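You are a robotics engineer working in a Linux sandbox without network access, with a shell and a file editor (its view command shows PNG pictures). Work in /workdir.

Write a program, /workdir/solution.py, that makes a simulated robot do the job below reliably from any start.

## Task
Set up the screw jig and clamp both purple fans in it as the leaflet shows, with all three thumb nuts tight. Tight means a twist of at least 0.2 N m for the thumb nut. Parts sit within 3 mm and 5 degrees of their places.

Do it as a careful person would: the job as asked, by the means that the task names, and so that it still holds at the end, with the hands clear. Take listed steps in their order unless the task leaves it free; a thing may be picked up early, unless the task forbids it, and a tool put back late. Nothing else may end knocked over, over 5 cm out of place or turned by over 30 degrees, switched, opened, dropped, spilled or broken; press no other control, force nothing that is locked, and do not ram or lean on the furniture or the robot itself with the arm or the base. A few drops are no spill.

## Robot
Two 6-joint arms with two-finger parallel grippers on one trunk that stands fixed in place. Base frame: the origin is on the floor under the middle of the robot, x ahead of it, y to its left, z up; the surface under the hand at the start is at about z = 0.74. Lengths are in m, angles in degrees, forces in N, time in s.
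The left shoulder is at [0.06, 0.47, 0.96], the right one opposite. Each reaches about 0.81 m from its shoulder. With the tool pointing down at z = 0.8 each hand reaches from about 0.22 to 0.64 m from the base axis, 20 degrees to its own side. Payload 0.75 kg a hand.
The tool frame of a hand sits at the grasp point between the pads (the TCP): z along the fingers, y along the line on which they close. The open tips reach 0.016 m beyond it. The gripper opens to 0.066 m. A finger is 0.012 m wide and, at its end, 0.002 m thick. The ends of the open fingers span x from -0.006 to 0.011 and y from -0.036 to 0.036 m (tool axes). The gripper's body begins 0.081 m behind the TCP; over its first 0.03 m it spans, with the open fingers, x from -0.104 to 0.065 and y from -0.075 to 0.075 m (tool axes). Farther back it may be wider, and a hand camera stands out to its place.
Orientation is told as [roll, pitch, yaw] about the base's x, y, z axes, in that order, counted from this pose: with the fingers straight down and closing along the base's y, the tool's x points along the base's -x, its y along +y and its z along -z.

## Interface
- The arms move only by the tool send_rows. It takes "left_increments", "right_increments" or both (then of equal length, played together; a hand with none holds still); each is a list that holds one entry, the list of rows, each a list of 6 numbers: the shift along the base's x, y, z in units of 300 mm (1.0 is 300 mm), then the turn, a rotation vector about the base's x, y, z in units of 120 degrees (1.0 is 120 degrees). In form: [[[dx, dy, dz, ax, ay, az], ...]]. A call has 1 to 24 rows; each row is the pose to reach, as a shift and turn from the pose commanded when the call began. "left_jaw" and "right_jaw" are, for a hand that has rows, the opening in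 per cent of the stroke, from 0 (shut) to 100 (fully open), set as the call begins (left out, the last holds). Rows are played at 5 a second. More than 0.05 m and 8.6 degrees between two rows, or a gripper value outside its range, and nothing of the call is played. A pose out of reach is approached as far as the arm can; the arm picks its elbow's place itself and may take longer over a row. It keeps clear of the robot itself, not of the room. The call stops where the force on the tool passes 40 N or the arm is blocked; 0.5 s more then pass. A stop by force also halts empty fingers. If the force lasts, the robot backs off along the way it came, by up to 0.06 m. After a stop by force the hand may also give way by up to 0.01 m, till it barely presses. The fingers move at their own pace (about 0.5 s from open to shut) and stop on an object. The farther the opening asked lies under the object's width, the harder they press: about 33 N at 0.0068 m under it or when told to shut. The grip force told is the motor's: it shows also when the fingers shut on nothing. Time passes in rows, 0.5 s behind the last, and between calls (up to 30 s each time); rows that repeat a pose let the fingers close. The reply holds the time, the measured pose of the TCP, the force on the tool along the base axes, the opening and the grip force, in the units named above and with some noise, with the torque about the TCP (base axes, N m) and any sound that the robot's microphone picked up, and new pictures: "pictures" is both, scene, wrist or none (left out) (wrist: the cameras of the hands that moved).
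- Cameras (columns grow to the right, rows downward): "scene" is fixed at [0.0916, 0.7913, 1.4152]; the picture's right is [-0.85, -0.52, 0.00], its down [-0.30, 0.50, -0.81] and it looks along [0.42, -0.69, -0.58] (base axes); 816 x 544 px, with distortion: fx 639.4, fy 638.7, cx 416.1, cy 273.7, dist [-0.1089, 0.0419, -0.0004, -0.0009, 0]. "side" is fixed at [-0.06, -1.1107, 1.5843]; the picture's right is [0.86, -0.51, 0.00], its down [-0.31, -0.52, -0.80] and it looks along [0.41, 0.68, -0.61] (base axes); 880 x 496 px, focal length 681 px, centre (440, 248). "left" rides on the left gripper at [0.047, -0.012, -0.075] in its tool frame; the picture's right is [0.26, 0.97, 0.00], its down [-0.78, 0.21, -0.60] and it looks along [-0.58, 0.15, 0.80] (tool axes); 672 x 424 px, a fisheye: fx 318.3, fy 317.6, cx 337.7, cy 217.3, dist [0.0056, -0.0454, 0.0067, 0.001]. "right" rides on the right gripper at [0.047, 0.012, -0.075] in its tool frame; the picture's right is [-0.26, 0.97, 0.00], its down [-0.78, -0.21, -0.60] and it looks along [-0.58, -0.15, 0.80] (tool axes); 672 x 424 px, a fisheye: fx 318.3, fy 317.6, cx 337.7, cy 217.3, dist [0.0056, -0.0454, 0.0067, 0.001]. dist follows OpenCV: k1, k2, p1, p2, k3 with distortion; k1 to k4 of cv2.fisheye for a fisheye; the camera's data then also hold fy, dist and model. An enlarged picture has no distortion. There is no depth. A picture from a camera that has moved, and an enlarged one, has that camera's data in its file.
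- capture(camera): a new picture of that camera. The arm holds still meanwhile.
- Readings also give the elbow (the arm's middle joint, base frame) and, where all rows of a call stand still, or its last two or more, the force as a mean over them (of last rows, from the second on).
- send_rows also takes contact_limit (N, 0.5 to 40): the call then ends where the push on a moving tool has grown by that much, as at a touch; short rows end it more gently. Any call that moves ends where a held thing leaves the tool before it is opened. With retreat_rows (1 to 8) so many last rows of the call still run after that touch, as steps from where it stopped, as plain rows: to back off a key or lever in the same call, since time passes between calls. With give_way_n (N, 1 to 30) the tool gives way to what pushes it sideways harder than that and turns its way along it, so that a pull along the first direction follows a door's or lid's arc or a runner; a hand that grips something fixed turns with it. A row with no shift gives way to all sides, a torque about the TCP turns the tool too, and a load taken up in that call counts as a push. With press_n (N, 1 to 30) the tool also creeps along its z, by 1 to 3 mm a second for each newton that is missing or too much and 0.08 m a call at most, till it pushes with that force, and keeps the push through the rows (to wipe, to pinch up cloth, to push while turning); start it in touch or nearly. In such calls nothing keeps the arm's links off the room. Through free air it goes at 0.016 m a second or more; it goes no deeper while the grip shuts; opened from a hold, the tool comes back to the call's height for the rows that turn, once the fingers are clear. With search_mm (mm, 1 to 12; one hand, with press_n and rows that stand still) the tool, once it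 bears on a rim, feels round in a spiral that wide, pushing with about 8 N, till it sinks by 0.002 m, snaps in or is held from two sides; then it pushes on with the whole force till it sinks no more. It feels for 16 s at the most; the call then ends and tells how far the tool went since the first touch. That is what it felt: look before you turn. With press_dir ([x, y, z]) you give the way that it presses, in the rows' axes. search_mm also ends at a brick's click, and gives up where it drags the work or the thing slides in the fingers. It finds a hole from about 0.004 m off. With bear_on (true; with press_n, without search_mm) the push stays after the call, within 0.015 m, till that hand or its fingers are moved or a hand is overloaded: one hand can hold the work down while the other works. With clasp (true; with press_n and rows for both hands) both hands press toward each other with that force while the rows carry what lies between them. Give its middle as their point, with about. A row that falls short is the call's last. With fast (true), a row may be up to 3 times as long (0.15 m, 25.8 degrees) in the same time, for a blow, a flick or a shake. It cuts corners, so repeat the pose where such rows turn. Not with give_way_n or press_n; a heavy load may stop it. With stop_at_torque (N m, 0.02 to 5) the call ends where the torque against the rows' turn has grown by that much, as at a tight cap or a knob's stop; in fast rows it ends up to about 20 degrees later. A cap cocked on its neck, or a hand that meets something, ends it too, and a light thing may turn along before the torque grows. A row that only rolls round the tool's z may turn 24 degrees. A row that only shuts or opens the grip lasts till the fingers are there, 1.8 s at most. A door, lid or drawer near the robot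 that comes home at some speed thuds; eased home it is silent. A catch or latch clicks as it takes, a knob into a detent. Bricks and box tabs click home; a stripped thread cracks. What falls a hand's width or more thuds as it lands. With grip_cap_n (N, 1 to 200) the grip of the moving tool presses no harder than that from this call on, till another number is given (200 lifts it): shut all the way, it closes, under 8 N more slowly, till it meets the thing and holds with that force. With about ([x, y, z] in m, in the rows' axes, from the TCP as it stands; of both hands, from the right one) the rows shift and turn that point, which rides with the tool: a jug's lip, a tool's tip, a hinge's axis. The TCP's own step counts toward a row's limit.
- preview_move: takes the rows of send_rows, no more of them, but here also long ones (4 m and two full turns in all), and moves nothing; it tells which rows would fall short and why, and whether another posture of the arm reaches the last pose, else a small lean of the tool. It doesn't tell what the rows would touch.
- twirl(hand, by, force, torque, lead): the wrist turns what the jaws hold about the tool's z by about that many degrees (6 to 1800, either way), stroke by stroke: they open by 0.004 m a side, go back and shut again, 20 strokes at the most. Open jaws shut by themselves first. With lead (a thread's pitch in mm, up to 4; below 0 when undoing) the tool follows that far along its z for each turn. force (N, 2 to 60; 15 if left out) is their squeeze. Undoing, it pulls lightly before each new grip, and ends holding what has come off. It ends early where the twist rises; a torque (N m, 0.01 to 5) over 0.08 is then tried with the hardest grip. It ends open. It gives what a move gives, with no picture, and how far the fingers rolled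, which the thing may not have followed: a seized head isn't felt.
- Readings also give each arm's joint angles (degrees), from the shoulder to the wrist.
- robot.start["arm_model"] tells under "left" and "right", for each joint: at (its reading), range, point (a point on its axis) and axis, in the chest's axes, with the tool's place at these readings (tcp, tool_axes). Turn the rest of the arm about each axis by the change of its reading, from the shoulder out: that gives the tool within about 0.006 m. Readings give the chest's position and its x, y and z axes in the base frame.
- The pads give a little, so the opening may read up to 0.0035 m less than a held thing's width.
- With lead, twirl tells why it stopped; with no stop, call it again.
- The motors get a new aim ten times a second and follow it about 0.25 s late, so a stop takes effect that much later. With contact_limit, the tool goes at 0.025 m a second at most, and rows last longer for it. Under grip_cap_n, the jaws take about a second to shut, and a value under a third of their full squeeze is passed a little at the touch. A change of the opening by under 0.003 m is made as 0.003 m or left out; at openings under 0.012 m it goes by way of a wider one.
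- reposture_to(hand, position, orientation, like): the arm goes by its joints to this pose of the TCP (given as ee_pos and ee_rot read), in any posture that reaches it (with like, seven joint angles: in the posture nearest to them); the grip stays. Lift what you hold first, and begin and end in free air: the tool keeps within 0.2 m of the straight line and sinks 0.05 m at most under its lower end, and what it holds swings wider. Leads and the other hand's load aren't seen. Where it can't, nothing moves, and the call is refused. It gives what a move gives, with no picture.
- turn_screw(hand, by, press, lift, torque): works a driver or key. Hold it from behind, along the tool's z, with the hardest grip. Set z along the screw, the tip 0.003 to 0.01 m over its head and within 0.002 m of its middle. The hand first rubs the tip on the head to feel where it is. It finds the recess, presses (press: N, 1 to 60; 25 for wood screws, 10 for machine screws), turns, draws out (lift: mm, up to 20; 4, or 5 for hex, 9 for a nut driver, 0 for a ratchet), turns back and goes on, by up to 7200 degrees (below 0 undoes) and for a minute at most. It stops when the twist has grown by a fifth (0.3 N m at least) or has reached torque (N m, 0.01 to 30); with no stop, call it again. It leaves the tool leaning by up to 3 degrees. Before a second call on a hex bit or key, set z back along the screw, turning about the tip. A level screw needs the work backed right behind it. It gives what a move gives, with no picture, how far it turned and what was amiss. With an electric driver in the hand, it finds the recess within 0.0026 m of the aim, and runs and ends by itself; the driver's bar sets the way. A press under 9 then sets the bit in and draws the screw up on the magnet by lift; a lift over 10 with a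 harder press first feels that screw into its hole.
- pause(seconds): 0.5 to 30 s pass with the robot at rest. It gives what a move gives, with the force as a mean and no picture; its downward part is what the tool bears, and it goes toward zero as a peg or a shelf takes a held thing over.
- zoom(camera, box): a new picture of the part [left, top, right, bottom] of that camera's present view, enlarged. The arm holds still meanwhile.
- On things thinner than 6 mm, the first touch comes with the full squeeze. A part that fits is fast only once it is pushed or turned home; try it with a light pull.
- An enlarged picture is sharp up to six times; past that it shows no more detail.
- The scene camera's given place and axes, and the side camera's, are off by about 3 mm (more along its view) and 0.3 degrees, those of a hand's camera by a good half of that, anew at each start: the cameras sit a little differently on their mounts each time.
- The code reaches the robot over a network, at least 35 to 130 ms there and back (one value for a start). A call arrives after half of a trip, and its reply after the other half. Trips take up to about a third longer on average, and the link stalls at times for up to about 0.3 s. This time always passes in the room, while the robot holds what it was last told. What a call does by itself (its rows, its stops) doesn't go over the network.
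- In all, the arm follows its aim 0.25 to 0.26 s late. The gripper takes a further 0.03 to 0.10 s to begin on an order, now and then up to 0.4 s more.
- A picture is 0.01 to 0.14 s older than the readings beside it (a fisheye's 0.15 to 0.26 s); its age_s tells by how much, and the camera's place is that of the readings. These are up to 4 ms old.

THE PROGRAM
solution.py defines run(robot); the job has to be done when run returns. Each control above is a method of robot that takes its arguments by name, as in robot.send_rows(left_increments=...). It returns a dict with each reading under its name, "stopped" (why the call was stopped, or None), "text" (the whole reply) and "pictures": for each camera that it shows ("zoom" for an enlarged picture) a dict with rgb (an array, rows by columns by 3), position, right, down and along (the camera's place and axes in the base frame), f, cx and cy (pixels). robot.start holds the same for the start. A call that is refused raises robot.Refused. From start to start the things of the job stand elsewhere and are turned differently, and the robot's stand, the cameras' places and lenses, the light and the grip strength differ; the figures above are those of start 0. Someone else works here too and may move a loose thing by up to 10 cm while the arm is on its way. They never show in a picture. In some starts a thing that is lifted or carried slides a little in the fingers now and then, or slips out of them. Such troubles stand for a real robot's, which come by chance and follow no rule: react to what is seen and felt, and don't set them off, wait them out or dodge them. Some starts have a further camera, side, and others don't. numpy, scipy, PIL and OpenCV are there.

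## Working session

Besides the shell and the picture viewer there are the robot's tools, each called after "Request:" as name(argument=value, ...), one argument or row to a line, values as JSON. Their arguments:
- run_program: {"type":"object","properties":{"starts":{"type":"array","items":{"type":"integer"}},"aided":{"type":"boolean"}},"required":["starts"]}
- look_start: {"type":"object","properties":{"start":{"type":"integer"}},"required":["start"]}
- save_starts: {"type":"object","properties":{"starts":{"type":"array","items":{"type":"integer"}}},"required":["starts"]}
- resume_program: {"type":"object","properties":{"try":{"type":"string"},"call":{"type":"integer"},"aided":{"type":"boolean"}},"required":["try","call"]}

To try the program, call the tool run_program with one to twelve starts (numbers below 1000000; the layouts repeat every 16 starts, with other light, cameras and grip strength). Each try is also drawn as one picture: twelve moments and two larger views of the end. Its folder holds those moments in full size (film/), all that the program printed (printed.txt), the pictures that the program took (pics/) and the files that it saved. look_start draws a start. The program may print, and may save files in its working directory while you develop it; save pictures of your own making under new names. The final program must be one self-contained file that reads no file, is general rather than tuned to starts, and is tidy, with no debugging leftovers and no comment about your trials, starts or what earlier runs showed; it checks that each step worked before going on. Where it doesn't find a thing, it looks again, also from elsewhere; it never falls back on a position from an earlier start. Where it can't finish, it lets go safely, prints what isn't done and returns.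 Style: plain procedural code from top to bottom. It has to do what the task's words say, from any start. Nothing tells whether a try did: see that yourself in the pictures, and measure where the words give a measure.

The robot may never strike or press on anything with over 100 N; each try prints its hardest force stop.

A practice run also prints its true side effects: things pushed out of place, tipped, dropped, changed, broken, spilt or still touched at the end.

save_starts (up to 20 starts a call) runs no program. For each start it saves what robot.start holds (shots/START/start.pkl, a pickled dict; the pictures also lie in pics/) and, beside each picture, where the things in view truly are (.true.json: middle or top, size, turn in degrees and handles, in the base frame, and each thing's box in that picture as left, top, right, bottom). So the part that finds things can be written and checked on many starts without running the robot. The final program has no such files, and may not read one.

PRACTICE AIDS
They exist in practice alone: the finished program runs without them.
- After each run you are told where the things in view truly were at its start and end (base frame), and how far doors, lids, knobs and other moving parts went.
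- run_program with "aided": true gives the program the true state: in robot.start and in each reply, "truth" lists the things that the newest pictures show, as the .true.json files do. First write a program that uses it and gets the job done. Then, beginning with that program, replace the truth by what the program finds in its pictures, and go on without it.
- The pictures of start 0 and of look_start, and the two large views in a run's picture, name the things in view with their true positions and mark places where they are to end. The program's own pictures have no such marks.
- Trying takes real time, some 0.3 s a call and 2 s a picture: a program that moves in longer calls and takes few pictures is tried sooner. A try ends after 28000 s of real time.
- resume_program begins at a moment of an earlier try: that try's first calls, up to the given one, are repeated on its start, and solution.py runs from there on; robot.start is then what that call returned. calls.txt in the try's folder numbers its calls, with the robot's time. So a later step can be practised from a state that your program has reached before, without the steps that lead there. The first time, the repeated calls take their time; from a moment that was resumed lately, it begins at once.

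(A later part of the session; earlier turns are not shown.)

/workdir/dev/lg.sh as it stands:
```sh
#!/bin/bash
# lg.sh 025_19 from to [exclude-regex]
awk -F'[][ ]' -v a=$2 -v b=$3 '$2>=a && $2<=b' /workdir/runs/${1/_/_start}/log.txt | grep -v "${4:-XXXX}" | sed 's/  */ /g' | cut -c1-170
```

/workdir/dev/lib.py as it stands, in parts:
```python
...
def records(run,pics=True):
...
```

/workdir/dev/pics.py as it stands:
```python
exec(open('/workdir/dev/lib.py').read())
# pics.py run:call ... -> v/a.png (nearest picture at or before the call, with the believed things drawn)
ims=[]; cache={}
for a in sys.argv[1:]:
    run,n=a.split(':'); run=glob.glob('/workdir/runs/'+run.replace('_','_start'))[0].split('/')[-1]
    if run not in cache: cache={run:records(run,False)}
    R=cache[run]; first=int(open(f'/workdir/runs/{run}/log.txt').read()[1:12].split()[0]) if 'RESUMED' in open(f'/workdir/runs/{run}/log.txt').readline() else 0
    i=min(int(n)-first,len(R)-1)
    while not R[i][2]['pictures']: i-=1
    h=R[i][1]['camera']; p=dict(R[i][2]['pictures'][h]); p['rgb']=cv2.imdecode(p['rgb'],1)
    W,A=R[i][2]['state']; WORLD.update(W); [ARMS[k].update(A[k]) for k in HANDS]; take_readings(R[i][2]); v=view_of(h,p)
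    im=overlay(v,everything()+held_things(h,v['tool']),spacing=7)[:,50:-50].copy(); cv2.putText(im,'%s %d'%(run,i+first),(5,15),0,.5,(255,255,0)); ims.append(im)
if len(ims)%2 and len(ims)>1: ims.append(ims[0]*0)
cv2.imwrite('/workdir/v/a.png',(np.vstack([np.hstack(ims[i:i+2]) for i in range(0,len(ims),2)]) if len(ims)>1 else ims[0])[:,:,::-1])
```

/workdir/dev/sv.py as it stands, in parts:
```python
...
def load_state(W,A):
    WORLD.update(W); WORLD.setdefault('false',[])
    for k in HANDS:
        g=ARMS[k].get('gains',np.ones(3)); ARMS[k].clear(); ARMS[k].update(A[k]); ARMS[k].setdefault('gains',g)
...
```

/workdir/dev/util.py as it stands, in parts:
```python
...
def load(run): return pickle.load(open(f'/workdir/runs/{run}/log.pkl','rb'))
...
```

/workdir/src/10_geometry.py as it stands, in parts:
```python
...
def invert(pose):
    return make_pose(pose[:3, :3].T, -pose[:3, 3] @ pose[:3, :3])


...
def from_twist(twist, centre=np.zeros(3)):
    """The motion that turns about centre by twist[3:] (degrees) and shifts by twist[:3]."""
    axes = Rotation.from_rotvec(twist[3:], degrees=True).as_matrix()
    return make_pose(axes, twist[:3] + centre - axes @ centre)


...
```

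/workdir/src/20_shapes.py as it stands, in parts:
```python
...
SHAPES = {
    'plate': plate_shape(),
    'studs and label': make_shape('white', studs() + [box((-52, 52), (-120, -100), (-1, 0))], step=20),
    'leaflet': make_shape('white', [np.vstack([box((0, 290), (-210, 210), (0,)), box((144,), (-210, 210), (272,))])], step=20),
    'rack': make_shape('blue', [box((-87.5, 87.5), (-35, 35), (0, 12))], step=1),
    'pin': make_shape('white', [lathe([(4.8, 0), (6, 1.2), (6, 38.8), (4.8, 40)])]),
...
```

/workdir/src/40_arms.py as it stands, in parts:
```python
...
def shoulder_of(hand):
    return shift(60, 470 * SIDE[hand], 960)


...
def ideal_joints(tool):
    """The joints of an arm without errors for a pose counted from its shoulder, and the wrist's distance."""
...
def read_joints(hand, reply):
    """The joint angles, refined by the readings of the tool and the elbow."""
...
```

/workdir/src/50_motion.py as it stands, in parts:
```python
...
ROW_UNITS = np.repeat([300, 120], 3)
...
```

```bash
cd /workdir; python3 dev/sum.py 029 brief | grep 'start36\|start42\|start43' | cut -c1-1500; dev/lg.sh 029_36 218 345 'settle\|near\|way\|refit' | cut -c1-170
```

```text
029_start36 [1267 2068] real 4987.49 cpu 143.73 MB 210 | 218:fanL0>[held0.61/1mm/0d, held0.62/0mm/0d, held0.63/0mm/0d, loc0.64] 241:fanR19[check0.78/2.2] 264:fanL0[loc0.65, held0.62/2mm/1d, held0.62/4mm/3d, held0.63/0mm/1d, nothome, FAILED while holding 35.4, held0.64/0mm/0d, held0.60/5mm/3d, held0.61/0mm/0d, nothome, loc0.65] 306:fanL0[loc0.69, held0.67/3mm/0d, held0.69/0mm/0d, held0.64/0mm/0d, check0.64/1.8] 363:sleeR10w4 490:bushR30w1[held1.00/2mm/5d] 537:bushL30w3[held0.99/3mm/4d] 660:nutR10w2[held0.68/0mm/0d]
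029_start42 [1115 1951] real 4139.56 cpu 137.83 MB 210 | 77:pinL30w2[held0.00/0mm/0d] 125:pinL20w1[loc0.62, held0.85/3mm/5d] 193:tailR0w4 218:fanL20[check0.78/2.1] 296:sleeR20[loc0.00] 300:sleeR10w7 355:bridR10[loc0.69] 358:bridR10w5[seek, nothome, nothome] 433:bushL20w3[held1.00/5mm/18d, nothome, FAILED while holding 13.6] 515:bushL0w4[held0.97/5mm/23d, nothome, FAILED while holding 13.6, seek, seek, seek] 580:clamR20w4 631:nutR20w2[held0.66/1mm/1d, held0.65/0mm/0d, held0.64/0mm/1d] 653:nutR0[held0.69/0mm/0d]
029_start43 [1196 2116] real 4841.98 cpu 134.09 MB 210 | 56:pinL40w3[held0.98/2mm/4d] 81:pinL30[held0.70/7mm/10d, nothome, held0.99/7mm/10d] 113:pinL30w5[held0.97/2mm/4d] 143:pinL10w1[held0.60/3mm/3d, nothome, held0.72/3mm/5d] 176:saddL10w4 225:saddL0w7[nothome] 381:sleeL20w5 464:bridL0w6 560:bushL20w9[held1.00/2mm/7d, nothome, nothome] 700:tigh[NOTE nut again]
[218 354] lock right 0.99 251 0.65 0.66 [-0.2 0.1 0.3 -0.1 0.1 -0.1]
[218 354] check tail stop 0.99 155 1.31 0.95
[218 354] MARK fan
[218 354] plan left 22.17 False [-67.4 0. 26.5 0. 0. 180. ] [599.3 204.3 742.7] [340. 109.1 742.7] False
[223 370] locate 0.72 246 1.43 0.6 [-0.6 -0.4 0. -0.3 -0. -0.4]
[223 370] identify fan 1.43 [549.1 203.7 760.7] [0.1 0. 1. ] None
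[227 376] gripped 35.4 [-0.1 0.7 -0.3 -0.3 -0.3 0.2]
[229 378] held 0.61 237 [-0.4 0.2 0.9 -0.3 -0.4 -0. ] 0.51
[231 383] lock left 0.93 299 0.95 0.2 [ 0.8 0.4 0.3 -0. -0.2 0.1]
[231 383] held 0.62 236 [-0.1 0.1 0.1 -0.1 -0.1 0. ] 0.46
[235 389] slide 0 [-0.7 1.7 0.7 0.4 0. 0.2] [-3.4 6.1 3.2]
[237 390] held 0.63 246 [ 0.2 0.1 -0.5 -0.3 0.1 -0. ] 0.49
[237 390] home True [-0.9 1.9 -0.5 0.2 0.3 0.2] 2.09
[241 393] locate 0.64 228 1.37 0.55 [ 0.7 -3.5 0.1 0.1 -0.1 0. ]
[241 393] identify fan 1.34 [340.8 55.8 760.7] [0.1 0. 1. ] None
[241 393] MARK fan
[241 393] plan right 19.02 True [-69.9 3.6 28.4 -21.8 -19.8 3.8] [340.8 105.6 742.7] [597.2 47.9 758. ] False
[246 409] locate 0.77 254 1.51 0.76 [-0.4 -0.8 0.1 0.4 -0.2 0.1]
[250 415] gripped 37.6 [-1.9 -1.1 -0.7 -0.3 -0.3 0.4]
[252 417] held 0.76 255 [ 0.1 0.8 1.9 0. 0.8 -1.1] 0.69
[254 422] lock right 0.87 144 1.11 0.06 [-0.5 -0.8 -1.4 0.1 0.1 0. ]
[254 422] held 0.76 266 [ 0.2 0.5 -0.4 0.2 0. -0.4] 0.69
[256 425] slide 0 [ 0.7 0.7 -17.4 0.1 -0.4 0.3] [2.8 3.2 1.1]
[257 427] slide 0 [ 0.4 0.1 -3.2 0.3 -0.5 -0.3] [-0.3 -0.9 0.2]
[258 428] slide 0 [-1.4 -0.6 -0.1 -0. 0.3 -0.3] [ 1.6 1.7 12.7]
[260 429] held 0.76 254 [-0.2 -0.7 0.7 -0.2 0.3 0.5] 0.69
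[260 429] home True [-2. -0.7 0. 0.2 -0.2 0.1] 2.2
[264 434] lock right 0.89 232 0.82 0.47 [ 0. -0.2 0.7 0.1 -0. 0.1]
[264 434] check fan 0.78 237 2.24 0.96
[264 434] MARK fan
[264 434] plan left 5.42 True [-66. 0. 27.7 15.7 -0. 179.3] [672.5 340.9 742.7] [473.8 59.4 758. ] False
[269 447] locate 0.65 197 1.38 0.56 [-0.8 0.2 0.4 0. 0.2 -0. ]
[269 447] identify fan 1.37 [622. 339.3 760.7] [0.1 0. 1. ] None
[276 456] gripped 35.4 [ 0.2 0.2 1.3 -0.1 -0.1 -0.1]
[278 457] held 0.62 214 [ 0.5 0.4 -1.8 -0.8 0.2 0.2] 0.44
[282 470] lock left 0.98 158 0.74 0.14 [ 0.1 0.6 -0.3 -0.1 -0. -0.1]
[282 470] held 0.62 220 [-0.5 -0.2 4.3 0.7 -2.7 -0.1] 0.42
[285 474] slide 0 [ -0.1 -0.6 -18.2 -0.2 -0.4 0.1] [-8.2 8.2 -0.2]
[286 475] slide 0 [-0.5 -1.1 -9. -0.1 -0. -0.2] [ 10.3 -11.1 -3. ]
[287 477] slide 0 [ 0.5 -0.5 -1.5 -0.3 0. -0.1] [-1.7 1.8 0.8]
[288 478] slide 0 [-0.5 1.1 0.1 0.1 -0. -0. ] [-8.9 8.7 4.4]
[290 479] held 0.63 218 [ 0. -0. 0.4 -0. -0.6 0. ] 0.47
[290 479] home False [-2.3 2.6 -7.9 1. 0.3 0.2] 10.6
[292 482] FAILED while holding 35.4
[293 482] held 0.64 224 [-0.1 0.1 0.3 -0. -0.1 0. ] 0.47
[296 489] held 0.6 215 [-0.3 -0.3 4.7 0. -3.1 -0.2] 0.45
[300 494] slide 0 [-3.8 1.3 0.6 0.2 0.5 0. ] [-8.8 4. 4.2]
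[302 495] held 0.61 216 [-0. -0. 0.2 0. -0.1 -0. ] 0.5
[302 495] home False [-6.7 1.5 0.7 0.1 0.7 0.1] 6.88
[306 499] locate 0.65 224 1.38 0.52 [ 9.8 -2.8 0.6 0.1 -0.4 -0.1]
[306 499] identify fan 1.38 [540.4 237.2 760.7] [0.1 0. 1. ] None
[306 499] MARK fan
[306 499] plan left 1.32 True [-62.9 -0. 28.6 46.6 -0. 173.9] [490.8 237.3 742.7] [473.8 59.5 758. ] False
[309 503] locate 0.69 204 1.42 0.43 [-1. 0. 0.2 0.1 -0. 0. ]
[313 510] gripped 35.4 [ 0.3 1.4 -1.3 0.2 -0.1 0.3]
[315 512] held 0.67 218 [ 0.3 0.7 3.4 -0.2 -0.5 0.5] 0.66
[319 522] lock left 0.87 142 0.63 1.64 [ 0.7 0.5 0.4 0. 0. -0.1]
[319 522] held 0.69 227 [ 0.1 -0.1 -0.1 0.1 0. -0.1] 0.66
[321 525] slide 0 [ 0.3 -1. -18. -0.1 -0.6 -0.1] [ 2.6 -1.4 1.3]
[322 526] slide 0 [ 0.9 -2.1 -9.6 -0.3 -0.7 -0.1] [-0.9 1.4 0.9]
[323 527] slide 0 [ 1.3 -1.4 -2.1 -0.6 -0.8 0. ] [-5.1 3.5 1.6]
[324 529] slide 0 [-0.2 1.3 0. -0.1 -0.7 0.1] [-7. 7.7 6.5]
[326 530] held 0.64 215 [ 0.1 -0.2 0.2 0.1 -0.3 -0.2] 0.62
[326 530] home True [-0.2 1.4 0.4 0.2 -1. 0.1] 1.53
[330 534] lock left 0.89 190 0.56 1.09 [ 0.4 0.6 0.2 -0. 0. 0.1]
[330 534] check fan 0.64 190 1.76 0.9
[330 534] MARK sleeve
[330 534] plan right 4.5 True [ -2.5 0. 30.2 0. -40. 0. ] [ 632. -167.8 740. ] [642.9 -72.5 758. ] False
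[334 545] locate 1.0 110 1.66 1.0 [ 0.2 -1.5 0.6 0.1 -0.2 0. ]
[341 553] gripped 18.9 [ 0.3 -0.5 -0.7 -0.1 -0.1 0.1]
[343 555] held 0.95 104 [ 0.3 -0.3 0.3 0.2 0.3 -0.2] 0.95
[345 558] lock right 0.92 208 2.2 0.33 [-1.3 -1.7 -2. -0.3 0.1 0.1]
[345 558] held 0.9 104 [ 0.1 -0.1 0.2 -0.1 0.1 0.1] 0.89
```

```bash
cd /workdir; cat > dev/r2.py <<'E'
exec(open('/workdir/dev/sv.py').read())
run,h,a,b=sys.argv[1],sys.argv[2],int(sys.argv[3]),int(sys.argv[4])
R=records(run,False)
snap=max(int(f[-8:-4]) for f in glob.glob('runs/%s/snap_*'%run) if int(f[-8:-4])<=a)
W,A,n,c=pickle.load(open('runs/%s/snap_%04d.pkl'%(run,snap),'rb')); load_state(W,A); aim=A[h]['aim']
for i,(n,kw,d) in enumerate(R):
    if i>snap and n=='send_rows' and h+'_increments' in kw:
        rows=[from_twist(np.array(r)*ROW_UNITS,aim[:3,3])@aim for r in kw[h+'_increments'][0]]; aim=rows[-1]
        js=np.array([ideal_joints(invert(shoulder_of(h))@p)[0] for p in rows])
        if a<=i<=b: print(i,len(rows),'aim',aim[:3,3].round(1),'at',np.round(d[h+'_ee_pos'],4)*1000,'ja',js[-1,:5].round(1),'j',read_joints(h,d)[:5].round(1),np.round(d[h+'_ft_force']),d['stopped'],'OOR'*('out of reach' in d['text']))
E
python3 dev/r2.py 029_start36 left 278 300 | cut -c1-220
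```

```text
279 20 aim [316.3 345.6 927.1] at [316.8 347.4 931.1] ja [-22.8   1.8  25.6  -4.5  77.4] j [-22.7   2.   24.6  -4.   79. ] [ 2. -0. -0.] None 
280 20 aim [430.6  31.9 949.5] at [426.9  35.2 946.2] ja [-46.8  39.4 -37.3  -8.8  77.4] j [-46.6  39.6 -37.4  -9.5  78.9] [-7.  9. -4.] None 
281 9 aim [467.2  -7.1 825.1] at [463.3  -5.9 822.3] ja [-46.8  63.6 -59.8  -8.9  77.1] j [-46.8  64.6 -61.2  -9.5  78.9] [ 3. -2.  1.] None 
283 3 aim [468.4  -4.  819.3] at [463.7  -2.4 813.6] ja [-47.5  66.1 -64.1  -5.6  80.2] j [-47.4  67.  -64.9  -6.6  81.6] [-6.  5.  0.] None 
284 2 aim [468.9  -4.2 820.5] at [464.1  -3.1 815.1] ja [-47.5  66.6 -65.3  -5.4  81. ] j [-47.4  67.6 -66.3  -6.5  82.5] [-9.  9. -1.] None 
285 4 aim [468.5  -3.1 808.5] at [464.6  -2.1 804.4] ja [-47.6  67.1 -64.   -5.1  79.5] j [-47.4  69.  -67.2  -6.2  82.4] [-8.  8. -0.] None 
286 3 aim [472.7  -8.2 827.5] at [465.2  -1.4 795.3] ja [-47.6  65.  -63.3  -5.1  78.4] j [-47.4  68.4 -64.2  -6.   79.7] [ 10. -11.  -3.] None 
287 3 aim [468.5  -3.6 790.5] at [464.1  -2.1 787.5] ja [-47.6  68.2 -62.9  -5.2  77.3] j [-47.6  69.1 -64.2  -5.8  79.1] [-2.  2.  1.] None 
288 3 aim [470.4  -2.5 784.6] at [465.   -3.6 786.3] ja [-47.4  68.9 -63.2  -5.3  76.8] j [-47.5  69.7 -65.2  -6.1  79.2] [-9.  9.  4.] None 
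289 2 aim [470.7  -2.9 788.6] at [466.6  -4.8 795.2] ja [-47.3  68.9 -63.8  -5.4  77.5] j [-47.5  69.7 -66.8  -6.2  80.4] [-11.  11.   2.] None 
291 7 aim [471.6  -3.4 837.5] at [468.4  -2.5 832.4] ja [-47.3  67.6 -70.6  -5.4  85.1] j [-47.2  69.  -72.5  -6.2  86.8] [ 1. -1.  0.] None 
292 1 aim [471.6  -3.4 837.5] at [468.3  -2.3 831.9] ja [-47.3  67.6 -70.6  -5.4  85.1] j [-47.2  69.  -72.4  -6.3  86.7] [ 2. -2.  0.] None 
294 20 aim [562.5 241.8 824.3] at [559.3 241.3 827.1] ja [-25.   41.4 -16.8   1.9  55. ] j [-25.   40.4 -15.5   1.4  54.3] [ 2. -0.  1.] None 
295 3 aim [550.1 247.6 776.7] at [545.9 247.  778.8] ja [-25.   46.4 -16.9   1.8  55.1] j [-25.   45.5 -15.4   1.3  54.4] [-2.  1.  0.] None 
297 3 aim [553.5 245.9 772.5] at [545.2 246.  770.9] ja [-24.4  49.6 -22.5  -0.1  60.7] j [-24.6  48.5 -20.   -0.6  59.6] [-6.  3. -0.] None 
298 2 aim [555.2 246.5 771.5] at [546.9 247.3 769.3] ja [-24.3  50.2 -23.4  -0.1  61.3] j [-24.4  48.9 -20.5  -0.6  59.7] [-7.  4.  1.] None 
299 2 aim [555.4 246.1 771.5] at [546.9 247.  769.7] ja [-24.3  50.4 -23.9  -0.1  61.8] j [-24.3  49.  -20.7  -0.8  60.1] [-9.  4.  0.] None 
300 3 aim [557.  245.8 764.8] at [550.9 245.7 767.1] ja [-24.3  51.3 -24.4   0.1  61.1] j [-24.4  50.  -22.1  -0.6  60.2] [-9.  4.  4.] None 
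```

```bash
cd /workdir; cat > dev/r3.py <<'E'
exec(open('/workdir/dev/sv.py').read())
R=records('029_start39',False)
d=[d for n,kw,d in R if d.get('truth')][-1]
for t in d['truth'][:16]:
    if 'fan' in t['name'] or 'plate' in t['name']: print({k:v for k,v in t.items()})
print({k:(SHAPES['fan'][k]) for k in ('low','high','middle')})
E
python3 dev/r3.py | cut -c1-500; grep -n "fan" src/20_shapes.py | cut -c1-220; ls start0 start0/pics; cat start0/pics/000_scene.json | head -c 900
```

```text
{'name': 'jig plate', 'centre': [0.441, 0.053, 0.781], 'size': [0.29, 0.25, 0.083], 'yaw': -88.0, 'tilt': 0, 'foot_top_z': [0.74, 0.823]}
{'name': 'purple hand fan', 'centre': [0.449, -0.008, 0.779], 'size': [0.092, 0.189, 0.042], 'yaw': -88.0, 'tilt': 0, 'foot_top_z': [0.758, 0.8], 'handles': [[0.412, -0.009, 0.777]]}
{'name': 'purple hand fan', 'centre': [0.448, 0.114, 0.779], 'size': [0.092, 0.189, 0.042], 'yaw': -88.0, 'tilt': 0, 'foot_top_z': [0.758, 0.8], 'handles': [[0.411, 0.113, 0.777]]}
{'low': array([-143. ,  -46.3,    0. ]), 'high': array([46.3, 46.3, 42.2]), 'middle': array([-48.35,   0.  ,  21.1 ])}
105:def fan_shape():
146:    'fan': fan_shape(),
start0:
pics

start0/pics:
000_left.json
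000_left.png
000_right.json
000_right.png
000_scene.json
000_scene.png
000_side.json
000_side.png
{"position": [0.0916, 0.7913, 1.4152], "right": [-0.8533, -0.5214, 0.0], "down": [-0.3027, 0.4953, -0.8143], "along": [0.4246, -0.6948, -0.5805], "f": 639.4, "cx": 416.1, "cy": 273.7, "fy": 638.7, "dist": [-0.1089, 0.0419, -0.0004, -0.0009, 0], "model": "radial", "age_s": 0.026}
```

```bash
cd /workdir; dev/lg.sh 029_37 436 512 'settle\|near\|way\|lock\|slide' | cut -c1-150 | head -50; grep -n "MARK pin" -m1 runs/029_start37/log.txt; head -40 runs/029_start37/log.txt | grep -v 'lock\|way' | cut -c1-160
```

```text
[437 708] check bush 0.98 89 0.23 0.85
[437 708] MARK bush
[437 708] plan left 1.96 True [ 3.4 0. 27.5 0. 0. 0. ] [277.4 92.1 740. ] [381.1 211.4 791. ] False
[440 713] locate 0.97 70 0.5 1.0 [ 1.1 0. 0.2 -0. -0. -0. ]
[440 713] MARK bush
[440 713] seeking bush [277.4 92.1 740. ] 0
[443 717] seeking bush [277.4 92.1 740. ] 1
[446 722] seeking bush [277.4 92.1 740. ] 2
[449 730] seeking bush [380 300 740] 0
[452 734] identify pin 1.04 [225.7 276.7 746. ] [-1. 0. 0.] None
[452 734] seeking bush [620 300 740] 0
[455 739] seeking bush [380 500 740] 0
[458 742] refit rack [316.3 441.9 746. ] [317.2 439.1 746. ] 0.31 0.99
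[458 742] identify bush 1.14 [347.4 227.5 767.8] [0. 0. 1.] None
[458 742] seeking bush [620 500 740] 0
[461 747] seeking bush [380 120 740] 0
[464 752] seeking bush [620 120 740] 0
[467 757] seeking bush [ 380 -300 740] 0
[471 764] refit nut [ 308. -227.4 748. ] [ 308.7 -228.3 748. ] 0.22 0.86
[471 764] identify sleeve 1.09 [ 306.4 -230.9 756.2] [0. 0. 1.] None
[471 764] seeking bush [ 620 -300 740] 0
[474 768] seeking bush [ 380 -500 740] 0
[477 772] refit nut [ 341. -305.5 748. ] [ 340.9 -306.5 748. ] 0.29 1.0
[477 772] seeking bush [ 620 -500 740] 0
[480 776] seeking bush [ 380 -120 740] 0
[483 781] refit nut [ 308. -227.4 748. ] [ 308.5 -227.4 748. ] 0.23 0.93
[483 781] refit nut [ 453.9 -307.8 748. ] [ 454.3 -307.2 748. ] 0.45 1.0
[483 781] identify sleeve 1.05 [ 311.4 -225.1 756.2] [0. 0. 1.] None
[483 781] identify sleeve 1.15 [ 210.4 -144.7 756.2] [0. 0. 1.] None
[483 781] seeking bush [ 620 -120 740] 0
[486 786] identify pin 1.03 [ 786. -166.2 760. ] [0. 0. 1.] None
[486 786] seeking bush [440.9 137.4 758. ] 0
[490 795] seeking bush [380 300 740] 1
[493 800] identify bush 1.26 [278.5 91.5 749.8] [0. 0. 1.] None
[493 800] noticed bush [278.5 91.5 749.8] [0. 0. 1.] []
[493 800] plan left 1.96 True [ 3.4 0. 27.5 0. 0. 0. ] [278.5 91.5 740. ] [381.1 211.4 791. ] False
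[496 808] locate 0.96 69 1.24 1.0 [ 0.4 0.5 0. -0. -0. -0. ]
[496 808] identify bush 1.24 [279. 91.9 749.8] [0. 0. 1.] None
[496 808] refit bush [278.9 92. 749.8] [278.9 92. 749.8] 1.24 1.0
[500 815] gripped 13.4 [-0.2 0.6 1.7 -0.1 0.1 0. ]
[502 817] held 0.93 86 [-1.5 0.2 -1.3 -0.1 -0.7 -0. ] 0.98
[504 820] held 0.98 86 [-0.1 0. 0.6 0.1 0.5 0. ] 0.96
[509 825] held 0.99 86 [ 0.1 -0.1 -0.4 0.1 -0.3 0. ] 1.0
[509 825] home True [-0.5 0.6 0.1 0.6 0.4 -0.1] 0.57
73:[51 76] MARK pin
[51 76]   identify pin 1.58 [268.9 228.1 760. ] [0. 0. 1.] None
[51 76]   noticed pin [268.9 228.1 760. ] [0. 0. 1.] []
[51 76]   identify bush 1.44 [274.6 286.3 749.8] [0. 0. 1.] None
[51 76]   noticed bush [274.6 286.3 749.8] [0. 0. 1.] []
[51 76]   identify bush 1.52 [277.4  92.1 749.8] [0. 0. 1.] None
[51 76]   noticed bush [277.4  92.1 749.8] [0. 0. 1.] []
[51 76]   identify bush 1.51 [375.1 342.  749.8] [0. 0. 1.] None
[51 76]   noticed bush [375.1 342.  749.8] [0. 0. 1.] []
[51 76]   identify pin 1.14 [259.8 459.8 760. ] [0. 0. 1.] None
[51 76]   identify clamp bar 1.67 [ 390.5 -143.   744. ] [0. 0. 1.] None
[51 76]   noticed clamp bar [ 390.5 -143.   744. ] [0. 0. 1.] []
[51 76]   identify nut 1.45 [ 341.  -305.5  748. ] [0. 0. 1.] None
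[51 76]   noticed nut [ 341.  -305.5  748. ] [0. 0. 1.] []
[51 76]   identify pin 1.24 [245.8 494.7 760. ] [0. 0. 1.] None
[51 76]   noticed pin [245.8 494.7 760. ] [0. 0. 1.] []
[51 76]   identify nut 1.32 [ 308.  -227.4  748. ] [0. 0. 1.] None
[51 76]   noticed nut [ 308.  -227.4  748. ] [0. 0. 1.] []
```

```bash
cd /workdir; python3 dev/pics.py 029_37:440 029_37:443 029_37:446 029_37:483; cat src/60_scene.py
```

```text
# ---------------------------------------------------------------- what stands where
# WORLD holds the plate's pose, the leaflet, the loose things and the parts that are in place.
# A loose thing has a rest: its pose over a level frame on the ground below its middle.

TABLE, PLATE_TOP, LOST_PLATE = 740, 758, 8
WORKPLACE, CELL = np.array([(120, -720), (850, 720)]), 5
UPRIGHT, LYING, FLIPPED = np.eye(4), turn('y', 90), turn('y', 180)
ROUND, BARS = ('pin', 'sleeve', 'bush', 'nut'), ('tail stop', 'bridge', 'clamp bar')
COUNTS = {'pin': 4, 'saddle': 2, 'tail stop': 1, 'fan': 2, 'sleeve': 2, 'bridge': 1, 'bush': 4, 'clamp bar': 1, 'nut': 3, 'rack': 1}


def resting(kind, axes):
    points = apply(axes, SHAPES[kind]['cloud'])
    return shift(*-(points.min(0) + points.max(0))[:2] / 2, -points[:, 2].min()) @ axes


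# For each part, the ways in which it can rest. Each is a quarter turn from the one before.
RESTS = {kind: [resting(kind, axes) for axes in ways] for kind, ways in {
    'pin': [UPRIGHT, LYING], 'sleeve': [UPRIGHT, LYING], 'bush': [UPRIGHT, LYING, FLIPPED], 'nut': [UPRIGHT, LYING, FLIPPED],
    'saddle': [UPRIGHT, turn('x', 90), FLIPPED], 'tail stop': [UPRIGHT], 'fan': [turn('y', -3.7)], 'bridge': [UPRIGHT],
    'clamp bar': [UPRIGHT], 'rack': [UPRIGHT]}.items()}


def level(pose, height):
    return shift(*pose[:2, 3], height) @ turn('z', bearing(pose[:3, 0]))


def loose_thing(kind, rest, ground):
    return {'kind': kind, 'pose': ground @ rest, 'rest': rest, 'height': ground[2, 3]}


def ground_of(thing):
    return level(thing['pose'] @ invert(thing['rest']), thing['height'])


def plate():
    return thing_at('plate', WORLD['plate'])


def seated():
    return moved(WORLD['seated'], WORLD['plate'])


def everything(*but):
    return [thing for thing in [plate(), *seated(), *WORLD['fixed'], *WORLD['loose']] if all(thing is not other for other in but)]


def all_but(pose):
    return [thing for thing in everything() if norm(thing['pose'] - pose) > 0.01]


def held_things(hand, tool):
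    return moved([ARMS[hand]['held']], tool) if ARMS[hand]['held'] else []


def known(kind):
    things = WORLD['loose'] + WORLD['seated'] + [arm['held'] for arm in ARMS.values() if arm['held']]
    return [thing for thing in things if thing['kind'] == kind]


def missing(kind):
    return len(known(kind)) < COUNTS[kind]


def astray(kind):
    """Whether a part of this kind has gone from its place or from the fingers. It may then lie on or against anything."""
    return missing(kind) and any(other == kind for other, _ in WORLD['lost'])


def forget(*things):
    WORLD['loose'] = [thing for thing in WORLD['loose'] if all(thing is not other for other in things)]


def covered_by(view, things, swell):
    """The pixels that the things cover."""
    size = view['rgb'].shape[1::-1]
    pixels = np.stack(np.meshgrid(*(np.arange(1.5, n, 4) for n in size)), -1)
    eye = view['pose'][:3, 3]
    hits = np.isfinite(first_hit(eye, eye + sight_lines(view, pixels.reshape(-1, 2)), things, swell))
    hits = hits.reshape(pixels.shape[:2]) | ~in_picture(view, pixels)
    return cv2.resize(hits.astype(np.float32), size) > 0.2


def scan(views, grid, height, inside, outside):
    """Of a grid of x, y and yaw, the level frame whose inside points look whitest and whose outside ones least so."""
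    x, y, yaw = (values.reshape(-1, 1) for values in np.meshgrid(*grid))
    local = np.vstack([inside, outside])
    flat = (local[:, 0] + 1j * local[:, 1]) * np.exp(1j * np.radians(yaw)) + x + 1j * y
    points = np.stack([flat.real, flat.imag, 0 * x + local[:, 2] + height], -1)
    scores = 0
    for view in views:
        votes = (tint(view, 'white') - 0.5) * ~covered_by(view, view['hand'], 1)
        scores = scores + lookup(votes, project(view, points))
    weights = np.r_[np.full(len(inside), 1 / len(inside)), np.full(len(outside), -1 / len(outside))]
    best = np.argmax(scores @ weights)
    return shift(x[best, 0], y[best, 0], height) @ turn('z', yaw[best, 0])


def by_plate_in_view(views, pose):
    return sorted(views, key=lambda view: -len(outline(view, [thing_at('plate', pose)], [], 6)))


def spot_plate(views):
    """Finds the plate anywhere on the table: the view that shows it best, its pose there and the fit."""
    inside = box(np.linspace(-125, 125, 5), np.linspace(-105, 105, 4), (0,))
    outside = np.vstack([box((-170, 170), (-100, -35, 35, 100), (-18,)), box((-120, -40, 40, 120), (-150, 150), (-18,))])
    seed = scan(views, (np.arange(300, 700, 20), np.arange(-300, 301, 20), np.arange(0, 180, 10)), PLATE_TOP, inside, outside)
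    for view in by_plate_in_view(views, seed)[:3] * 2:
        for yaw in (0, 180, 90, 270):
            guess = thing_at('plate', seed @ turn('z', yaw))
            doubt = doubt_about(guess, view['tool'], (5, 5, 5, 2.5, 2.5, 2.5)) + doubt_about(guess, seed, (12, 12, 1, 0, 0, 4))
            result = fit(view, [guess], moved(WORLD['seated'], guess['pose']), doubt)
            if result['share'] > 0.78 and result['count'] > 200:
                return view, result['motion'] @ guess['pose'], result
    return None


def learn_from_plate(view, seen, result):
    back = WORLD['plate'] @ invert(seen)
    covariance = 9 * result['covariance'] + np.diag([0.05, 0.05, 0.05, 0.01, 0.01, 0.01]) ** 2
    learn_errors(view['owner'], view['joints'], back @ view['tool'], apply(back, result['centre']), covariance)


def lock_on_plate(view, least=100):
    """Follows the plate's drift and corrects the arm's errors. Tells whether the plate was where the view should show it."""
    view, hand = placed(view), view['owner']
    others = WORLD['loose'] + held_things(hand, view['tool'])
    if len(outline(view, [plate()], seated() + others)) < 1.2 * least:
        return True
    own = tool_doubt(hand, view['joints'], middle(plate()))
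    own = own + doubt_about(plate(), view['tool'], (0.25, 0.25, 0.25, 0.05, 0.05, 0.05))
    for drift, jig in ((WORLD['drift'], []), (WORLD['drift'] + 10, seated())):
        slide = doubt_about(plate(), WORLD['plate'], np.array([1, 1, 0, 0, 0, 0.4]) * drift)
        result = best_fit(view, [plate()] + jig, others if jig else seated() + others, 4 * own + slide)
        say('  lock', hand, result['share'], result['count'], result['surprise'], drift, to_twist(result['motion'], middle(plate())))
        twist = to_twist(result['motion'], middle(plate()))
        if result['share'] > (0.48 if jig and norm(twist) < 3.5 else 0.65):
            seen = result['motion'] @ WORLD['plate']
            twist = slide @ np.linalg.solve(slide + own + 9 * result['covariance'], twist)
            WORLD.update(plate=level(from_twist(twist, middle(plate())) @ WORLD['plate'], PLATE_TOP), drift=0.3 * WORLD['drift'])
            learn_from_plate(view, seen, result)
            return True
    return False


def balance_white(hand, views):
    """Takes the camera's colour cast from the plate. A little blue is left, which makes the steel parts grey."""
    points = apply(WORLD['plate'], box(np.linspace(-130, 130, 14), np.linspace(-85, 115, 10), (0,)))
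    pixels = [project(view, points) for view in views]
    colours = np.vstack([lookup(view['raw'], at[in_picture(view, at)]) for view, at in zip(views, pixels)])
    colours = colours[(colours.min(1) > 100) & (colours.max(1) < 252)]
    if len(colours) > 20:
        ARMS[hand]['gains'] = np.median(colours[:, 1:2] / colours, 0) * (1, 1, 1.04)


def spot_leaflet(views):
    """The leaflet's lower part shows white against the table. Its frame lies under the middle of its foot."""
    def on_card(across, up):
        return box((0,), across, up) @ np.array([[0, 0, 0], [0, 1, 0], [0.468, 0, 0.884]])
    inside = np.vstack([on_card(np.linspace(-195, 195, 8), (12, 60)), on_card((-198, 198), (110, 160))])
    outside = np.vstack([box((-18,), np.linspace(-190, 190, 10), (0,)), on_card((-228, 228), (10, 50, 90, 130))])
    x, y = WORLD['plate'][:2, 3]
    pose = scan(views, (x + np.arange(130, 400, 15), y + np.arange(-240, 241, 20), np.arange(-45, 46, 5)), TABLE, inside, outside)
    fine = np.linspace(-1, 1, 9)
    pose = scan(views, (pose[0, 3] + 16 * fine, pose[1, 3] + 24 * fine, bearing(pose[:3, 0]) + 6 * fine), TABLE, inside, outside)
    return thing_at('leaflet', pose)


def odd_edges(view):
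    """The patches of edges on the bare plate that nothing known explains: a grey part shows there by nothing else."""
    grey = cv2.GaussianBlur(np.sqrt(view['rgb'].mean(2).astype(np.float32) + 12) * 20, (0, 0), 0.8)
    edges = (np.hypot(cv2.Sobel(grey, cv2.CV_32F, 1, 0), cv2.Sobel(grey, cv2.CV_32F, 0, 1)) > 26).astype(np.uint8)
    for pixel in project(view, outline(view, [plate()], seated(), 2)[:, :3]).round().astype(int).tolist():
        cv2.circle(edges, pixel, 3, 0, -1)
    busy = [thing_at('studs and label', WORLD['plate'])] + seated() + WORLD['loose']
    edges[~covered_by(view, [plate()], -1) | covered_by(view, busy, 2)] = 0
    return ndimage.binary_fill_holes(cv2.morphologyEx(edges, cv2.MORPH_CLOSE, np.ones((9, 9))))


def patches(view):
    """The patches of a part's colour in the workplace: distance, the parts that it may be, and pixels."""
    hidden = covered_by(view, WORLD['fixed'], 8) | covered_by(view, view['hand'] + held_things(view['owner'], view['tool']), 1)
    jig = covered_by(view, [plate()] + seated(), 3)
    ground = (tint(view, 'table') > 0.5) | jig | covered_by(view, WORLD['loose'], 1)
    found = []
    for colour in {SHAPES[kind]['colour'] for kind in RESTS}:
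        kinds = [kind for kind in RESTS if SHAPES[kind]['colour'] == colour]
        sought = [kind for kind in kinds if astray(kind)]
        mask = tint(view, colour) > 0.5
        alike = [thing for thing in seated() + WORLD['loose'] if SHAPES[thing['kind']]['colour'] == colour]
        masks = [(kinds, mask & ~(jig & (colour in ('white', 'black'))) & ~covered_by(view, alike, 1.5))]
        if sought and colour in ('white', 'black'):
            masks.append((sought, odd_edges(view) if colour == 'white' else mask & jig & ~covered_by(view, alike, 1.5)))
        for kinds, mask in masks:
            mask = cv2.morphologyEx((mask & ~hidden).astype(np.uint8), cv2.MORPH_CLOSE, np.ones((3, 3)))
            _, labels, stats, centres = cv2.connectedComponentsWithStats(cv2.morphologyEx(mask, cv2.MORPH_OPEN, np.ones((2, 2))))
            for label in np.flatnonzero(stats[1:, cv2.CC_STAT_AREA] > 30) + 1:
                place = on_level(view, centres[label], TABLE + 10)
                distance = norm(place - view['pose'][:3, 3])
                if (place[:2] < WORKPLACE[0]).any() or (place[:2] > WORKPLACE[1]).any() or distance > 560:
                    continue
                patch = (labels == label).astype(np.uint8)
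                ring = (cv2.dilate(patch, np.ones((11, 11))) > cv2.dilate(patch, np.ones((5, 5)))) & ~hidden
                if ring.any() and ground[ring].mean() > 0.3:
                    cut = (cv2.dilate(patch, np.ones((5, 5))).astype(bool) & hidden).any()
                    found.append((distance + 300 * cut, kinds, np.argwhere(patch)[:, ::-1].astype(float)))
    return found


def ground_height(place):
    return PLATE_TOP if (np.abs(apply(invert(WORLD['plate']), place)[:2]) < (145, 125)).all() else TABLE


def on_end(thing):
    return thing['kind'] in ROUND and abs(thing['pose'][2, 2]) > 0.9


def convincing(kind, result, share=0.5):
    """A bar's long edges fit anywhere along it, so its ends and holes have to fit as well."""
    return result['share'] > share and result['ends'] > 0.45 if kind in BARS else result['share'] > 0.45


def refit(view, thing, sigmas, others, more_doubt=0):
    """Fits a loose thing: the fit, the thing where the view shows it with a score for the match, and how much of it is in view."""
    spin = np.r_[0, 0, 0, thing['pose'][:3, 2]] * (thing['kind'] in ROUND)
    no_spin = np.eye(6) - np.outer(spin, spin)
    doubt = no_spin @ doubt_about(thing, ground_of(thing), sigmas) @ no_spin
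    result = best_fit(view, [thing], others, doubt + more_doubt, 0.75, 3 if thing.get('leaning') else 2)
    pose = result['motion'] @ thing['pose']
    match, shown = overlap(view, thing_at(thing['kind'], pose), others)
    ground = level(pose @ invert(thing['rest']), thing['height'])
    rest = invert(ground) @ pose if thing.get('leaning') else thing['rest']
    score = match + 0.7 * result['share'] * (match > 0.55)
    return dict(result, thing=dict(thing, pose=ground @ rest, rest=rest, score=score), score=score, shown=shown)


def guesses(view, kind, pixels, heights):
    """The rests and rough places in which a part would make about this patch, each with its doubt and its cost."""
    area, cloud = cv2.contourArea(cv2.convexHull(pixels.astype(np.float32))), SHAPES[kind]['cloud']
    for (number, rest), height in itertools.product(enumerate(RESTS[kind]), heights):
        size = np.ptp(apply(rest, cloud), axis=0)
        flat = on_level(view, pixels, height + 0.6 * size[2])[:, :2]
        axis = np.linalg.eigh(np.cov(flat.T))[1]
        centre = axis @ ((flat @ axis).min(0) + (flat @ axis).max(0)) / 2
        squat = number == 1 and kind in ('bush', 'nut')
        cost = 0 if number == 0 else 0.06 if astray(kind) else 0.15
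        for yaw in range(0, 360, 60 if squat else 180 if kind == 'fan' or (number, kind) == (1, 'saddle') else 360):
            guess = loose_thing(kind, rest, shift(*centre, height) @ turn('z', bearing(axis[:, 1]) + yaw))
            outer = cv2.convexHull(project(view, apply(guess['pose'], cloud)).astype(np.float32))
            if 0.4 < area / cv2.contourArea(outer) < 1.7:
                yield guess, (2 + size[0] / 25, 2 + size[1] / 25, 1.5, 0.3, 0.3, 18 if squat else 6), cost


def identify(view, kinds, pixels, others, doubtful=False):
    """The part that best explains a patch of colour, if any does. One that is astray or doubtful may lie on or against others."""
    eye, centre = view['pose'][:3, 3], pixels.mean(0)
    heights, tried = [ground_height(on_level(view, centre, PLATE_TOP + 8))], []
    line = sight_lines(view, centre[None])
    behind = eye[2] + line[0, 2] * first_hit(eye, eye + line, others)[0]
    anyhow = [kind for kind in kinds if doubtful or astray(kind)]
    for kind in kinds:
        for guess, sigmas, cost in guesses(view, kind, pixels, heights + [behind] * int(kind in anyhow and behind > heights[0] + 4)):
            seen = refit(view, guess, sigmas, others)
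            if seen['shown'] > (0.5 if doubtful or missing(kind) else 0.7):
                tried.append(dict(seen['thing'], score=seen['score'] - cost))
            if seen['score'] > 1.55 and not cost:
                break
    for thing in sorted(tried, key=lambda thing: -thing['score'])[:3]:
        propped = thing['kind'] in anyhow and clearance(moved([thing], shift(0, 0, 9)), others, 8) < 8
        if propped and max(other['score'] for other in tried) < 1.45:
            seen = refit(view, dict(thing, pose=shift(0, 0, 5) @ thing['pose'], leaning=True), (6, 6, 6, 10, 10, 10), others)
            tried.append(dict(seen['thing'], score=seen['score'] - 0.12))
    thing = max(tried, key=lambda thing: thing['score'], default=None)
    if thing and thing['score'] > 1: say('  identify', thing['kind'], thing['score'], middle(thing), thing['pose'][2, :3], thing.get('leaning'))
    grey_on_plate = thing and SHAPES[thing['kind']]['colour'] == 'white' and thing['height'] > TABLE
    return thing if thing and thing['score'] > (1.45 if grey_on_plate else 1.15) else None


def on_firm_ground(view, thing):
    """Whether the table shows round the thing. Glints on the floor behind its edge can pass for steel parts."""
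    eye, ground, needed = view['pose'][:3, 3], ground_of(thing), 0.3 if thing['score'] > 1.4 else 0.6
    half = np.ptp(apply(thing['rest'], SHAPES[thing['kind']]['cloud']), axis=0) / 2 + 6
    points = apply(ground, lathe([(1.2, 0)]).clip(-1, 1) * half)
    pixels = project(view, points[first_hit(eye, points, everything() + view['hand'] + [thing], 1.5) > 1])
    return ((lookup(tint(view, 'table'), pixels) > 0.5) & in_picture(view, pixels)).sum() >= needed * len(pixels)


def admit(thing):
    """Adds a newly seen thing, in place of any that would be in its way and were seen less well."""
    depth = -5 if astray(thing['kind']) else -2
    rivals = [other for other in WORLD['loose'] + seated() + WORLD['false']
              if norm(middle(thing) - middle(other)) < 9 or clearance([thing], [other], 1) < depth]
    if all(other.get('score', np.inf) < thing['score'] - 0.1 for other in rivals):
        forget(*rivals)
        WORLD['loose'].append(thing)
        say('  noticed', thing['kind'], middle(thing), thing['pose'][2, :3], [other['kind'] for other in rivals])


def notice(views):
    """Adds the things that the views show and that are not known yet, the nearest first."""
    found = [(rank, view, kinds, pixels) for view in views for rank, kinds, pixels in patches(view)]
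    for _, view, kinds, pixels in sorted(found, key=lambda patch: patch[0]):
        eye, colour = view['pose'][:3, 3], SHAPES[kinds[0]]['colour']
        hues = ('yellow', 'brass', 'orange') if colour in ('yellow', 'brass', 'orange') else (colour,)
        alike = [thing for thing in seated() + WORLD['loose'] if SHAPES[thing['kind']]['colour'] in hues
                 or (thing['kind'] in ('fan', 'rack') and colour in ('white', 'black'))]
        points = eye + sight_lines(view, pixels[::1 + len(pixels) // 60])
        explained = np.isfinite(first_hit(eye, points, alike, 5)).mean() > 0.6
        weak = [thing for thing in alike if thing.get('score', np.inf) < 1.3 and np.isfinite(first_hit(eye, points, [thing], 3)).mean() > 0.6]
        wanted = [kind for kind in kinds if missing(kind) and len(views) == 1 and len(pixels) > 120]
        if explained and not weak:
            kinds = wanted
        thing = kinds and identify(view, kinds, pixels, everything(*weak))
        if thing and (thing['height'] > TABLE or colour not in ('white', 'black') or on_firm_ground(view, thing)):
            admit(thing)


def map_table(views):
    """A grid over the workplace that tells where the table is."""
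    x, y = np.meshgrid(*(np.arange(low, high, CELL) for low, high in WORKPLACE.T))
    points, bare = np.stack([x, y, 0 * x + TABLE], -1), np.zeros(x.shape, bool)
    for view in views:
        pixels = project(view, points)
        bare |= (lookup(tint(view, 'table'), pixels) > 0.5) & in_picture(view, pixels)
    labels = ndimage.label(ndimage.binary_opening(bare, iterations=2))[0]
    cells = np.argwhere(labels == 1 + np.bincount(labels.ravel())[1:].argmax())[:, ::-1].astype(np.int32)
    top = cv2.fillConvexPoly(np.zeros(x.shape, np.uint8), cv2.convexHull(cells), 1) > 0
    near = np.zeros(x.shape, bool)
    for thing in WORLD['loose']:
        shape = SHAPES[thing['kind']]
        local = apply(invert(thing['pose']), points)
        near |= ((local > shape['low'] - 30) & (local < shape['high'] + 30)).all(-1)
    return ndimage.binary_erosion(top, iterations=3) & (bare | near)
```

View /workdir/v/a.png

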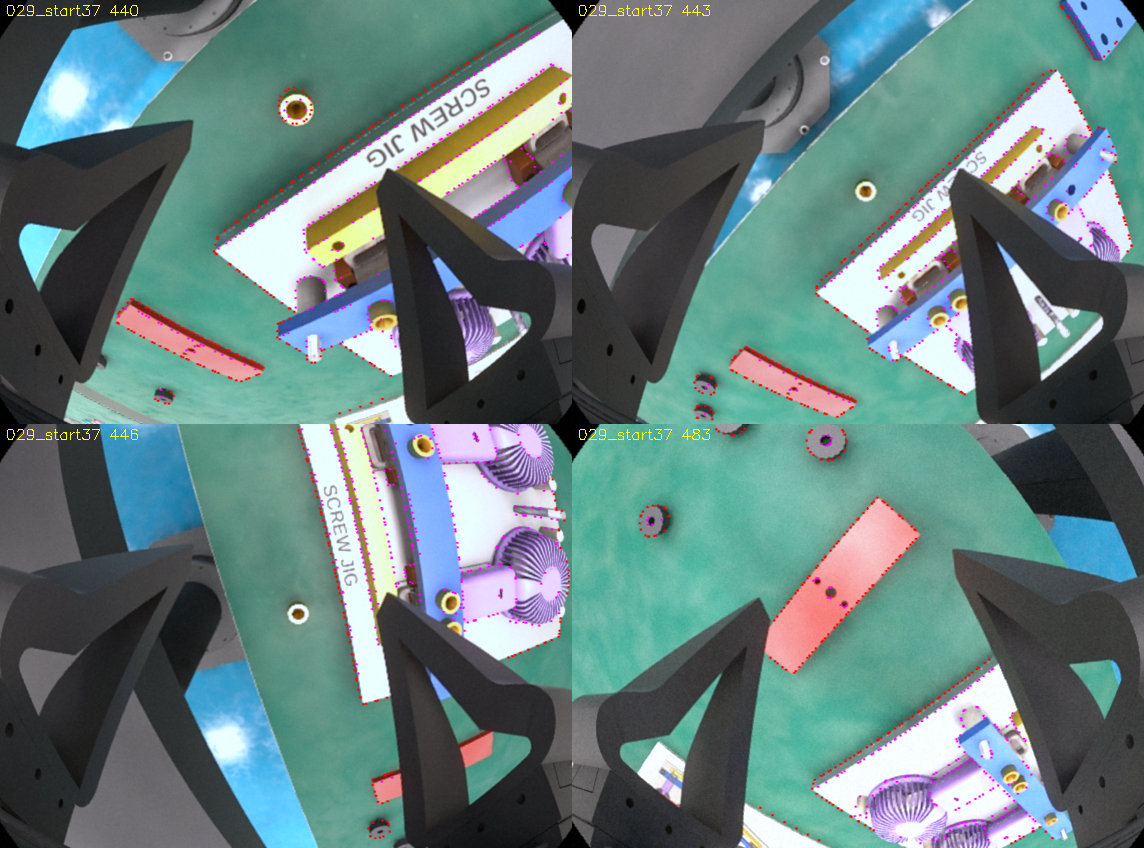

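```bash
cd /workdir; grep -n "def tint" -B14 -A48 src/30_vision.py
```

```text
35-
36-
37-def in_picture(view, pixels):
38-    inside = ((pixels > 4) & (pixels < np.array(view['rgb'].shape[1::-1]) - 5)).all(-1)
39-    if view.get('model') == 'fisheye':
40-        inside &= norm(pixels - [view['cx'], view['cy']], axis=-1) < 0.98 * view['f']
41-    return inside
42-
43-
44-def lookup(image, pixels):
45-    columns = np.clip(pixels[..., 0] + 0.5, 0, image.shape[1] - 1).astype(int)
46-    return image[np.clip(pixels[..., 1] + 0.5, 0, image.shape[0] - 1).astype(int), columns]
47-
48-
49:def tint(view, colour):
50-    """For each pixel, how far it has this colour (0 to 1)."""
51-    def above(values, limit, width):
52-        return np.clip((values - limit) / width + 0.5, 0, 1)
53-    smooth = cv2.GaussianBlur(view['rgb'].astype(np.float32) / 255, (0, 0), 0.8)
54-    hue, saturation, value = cv2.split(cv2.cvtColor(smooth, cv2.COLOR_RGB2HSV))
55-    if colour == 'white':
56-        return above(-saturation, -0.21, 0.08) * above(value, 0.33, 0.12)
57-    if colour == 'black':
58-        return above(-saturation * value, -0.065, 0.03) * above(-value, -0.55, 0.1)
59-    low, high, least = HUES[colour]
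60-    off = np.abs(wrap(hue - (low + high) / 2))
61-    return above(-off, (low - high) / 2, 6) * above(saturation + 0.5 * np.maximum(value - 0.85, 0), least, 0.08)
62-
63-
64-def pixel_rates(view, points):
65-    """The points' pixels, and how these change as the points move along x, y and z."""
66-    pixels = project(view, points)
67-    return pixels, np.stack([(project(view, points + 0.01 * axis) - pixels) / 0.01 for axis in np.eye(3)], -1)
68-
69-
70-def outline(view, things, others, spacing=3):
71-    """The edges of the things that the view should show: point, direction, way out of the silhouette, sort."""
72-    eye, rows = view['pose'][:3, 3], []
73-    for thing in things:
74-        edges, axes = SHAPES[thing['kind']]['edges'], thing['pose'][:3, :3]
75-        to_eye = apply(invert(thing['pose']), eye) - edges[:, :3]
76-        front1, front2 = (edges[:, 6:9] * to_eye).sum(1) > 0, (edges[:, 9:12] * to_eye).sum(1) > 0
77-        shown = (front1 != front2) | (front1 & (edges[:, 12] != SOFT))
78-        edges, contour = edges[shown], (front1 != front2)[shown, None]
79-        outward = contour * (edges[:, 6:9] + edges[:, 9:12]) @ axes.T
80-        rows.append(np.c_[apply(thing['pose'], edges[:, :3]), edges[:, 3:6] @ axes.T, outward, edges[:, 12]])
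81-    rows = np.vstack(rows)
82-    rows = rows[np.argsort(~rows[:, 6:9].any(1), kind='stable')]
83-    pixels = project(view, rows[:, :3])
84-    kept = np.flatnonzero(in_picture(view, pixels))
85-    rows = rows[kept[np.unique(pixels[kept] // spacing @ [1, 1000], return_index=True)[1]]]
86-    hiders = [other for other in view['hand'] if all(other is not thing for thing in things)]
87-    rows = rows[(first_hit(eye, rows[:, :3], things + others) > 1) & (first_hit(eye, rows[:, :3], hiders, 0.7) > 1)]
88-    across = np.cross(rows[:, 3:6], rows[:, :3] - eye)
89-    across *= (np.sign((across * rows[:, 6:9]).sum(1)) / (norm(across, axis=1) + 1e-9))[:, None]
90-    rows[:, 6:9] = across * np.isinf(first_hit(eye, rows[:, :3] + 0.8 * across, things))[:, None]
91-    return rows
92-
93-
94-def linearise(view, rows, centre, basis):
95-    """Pixels, normals and silhouette sides of the edges, and how the pixels follow each twist of the basis."""
96-    pixels, rates = pixel_rates(view, rows[:, :3])
97-    normals = np.einsum('nij,nj->ni', rates, rows[:, 3:6])[:, ::-1] * [-1, 1]
```

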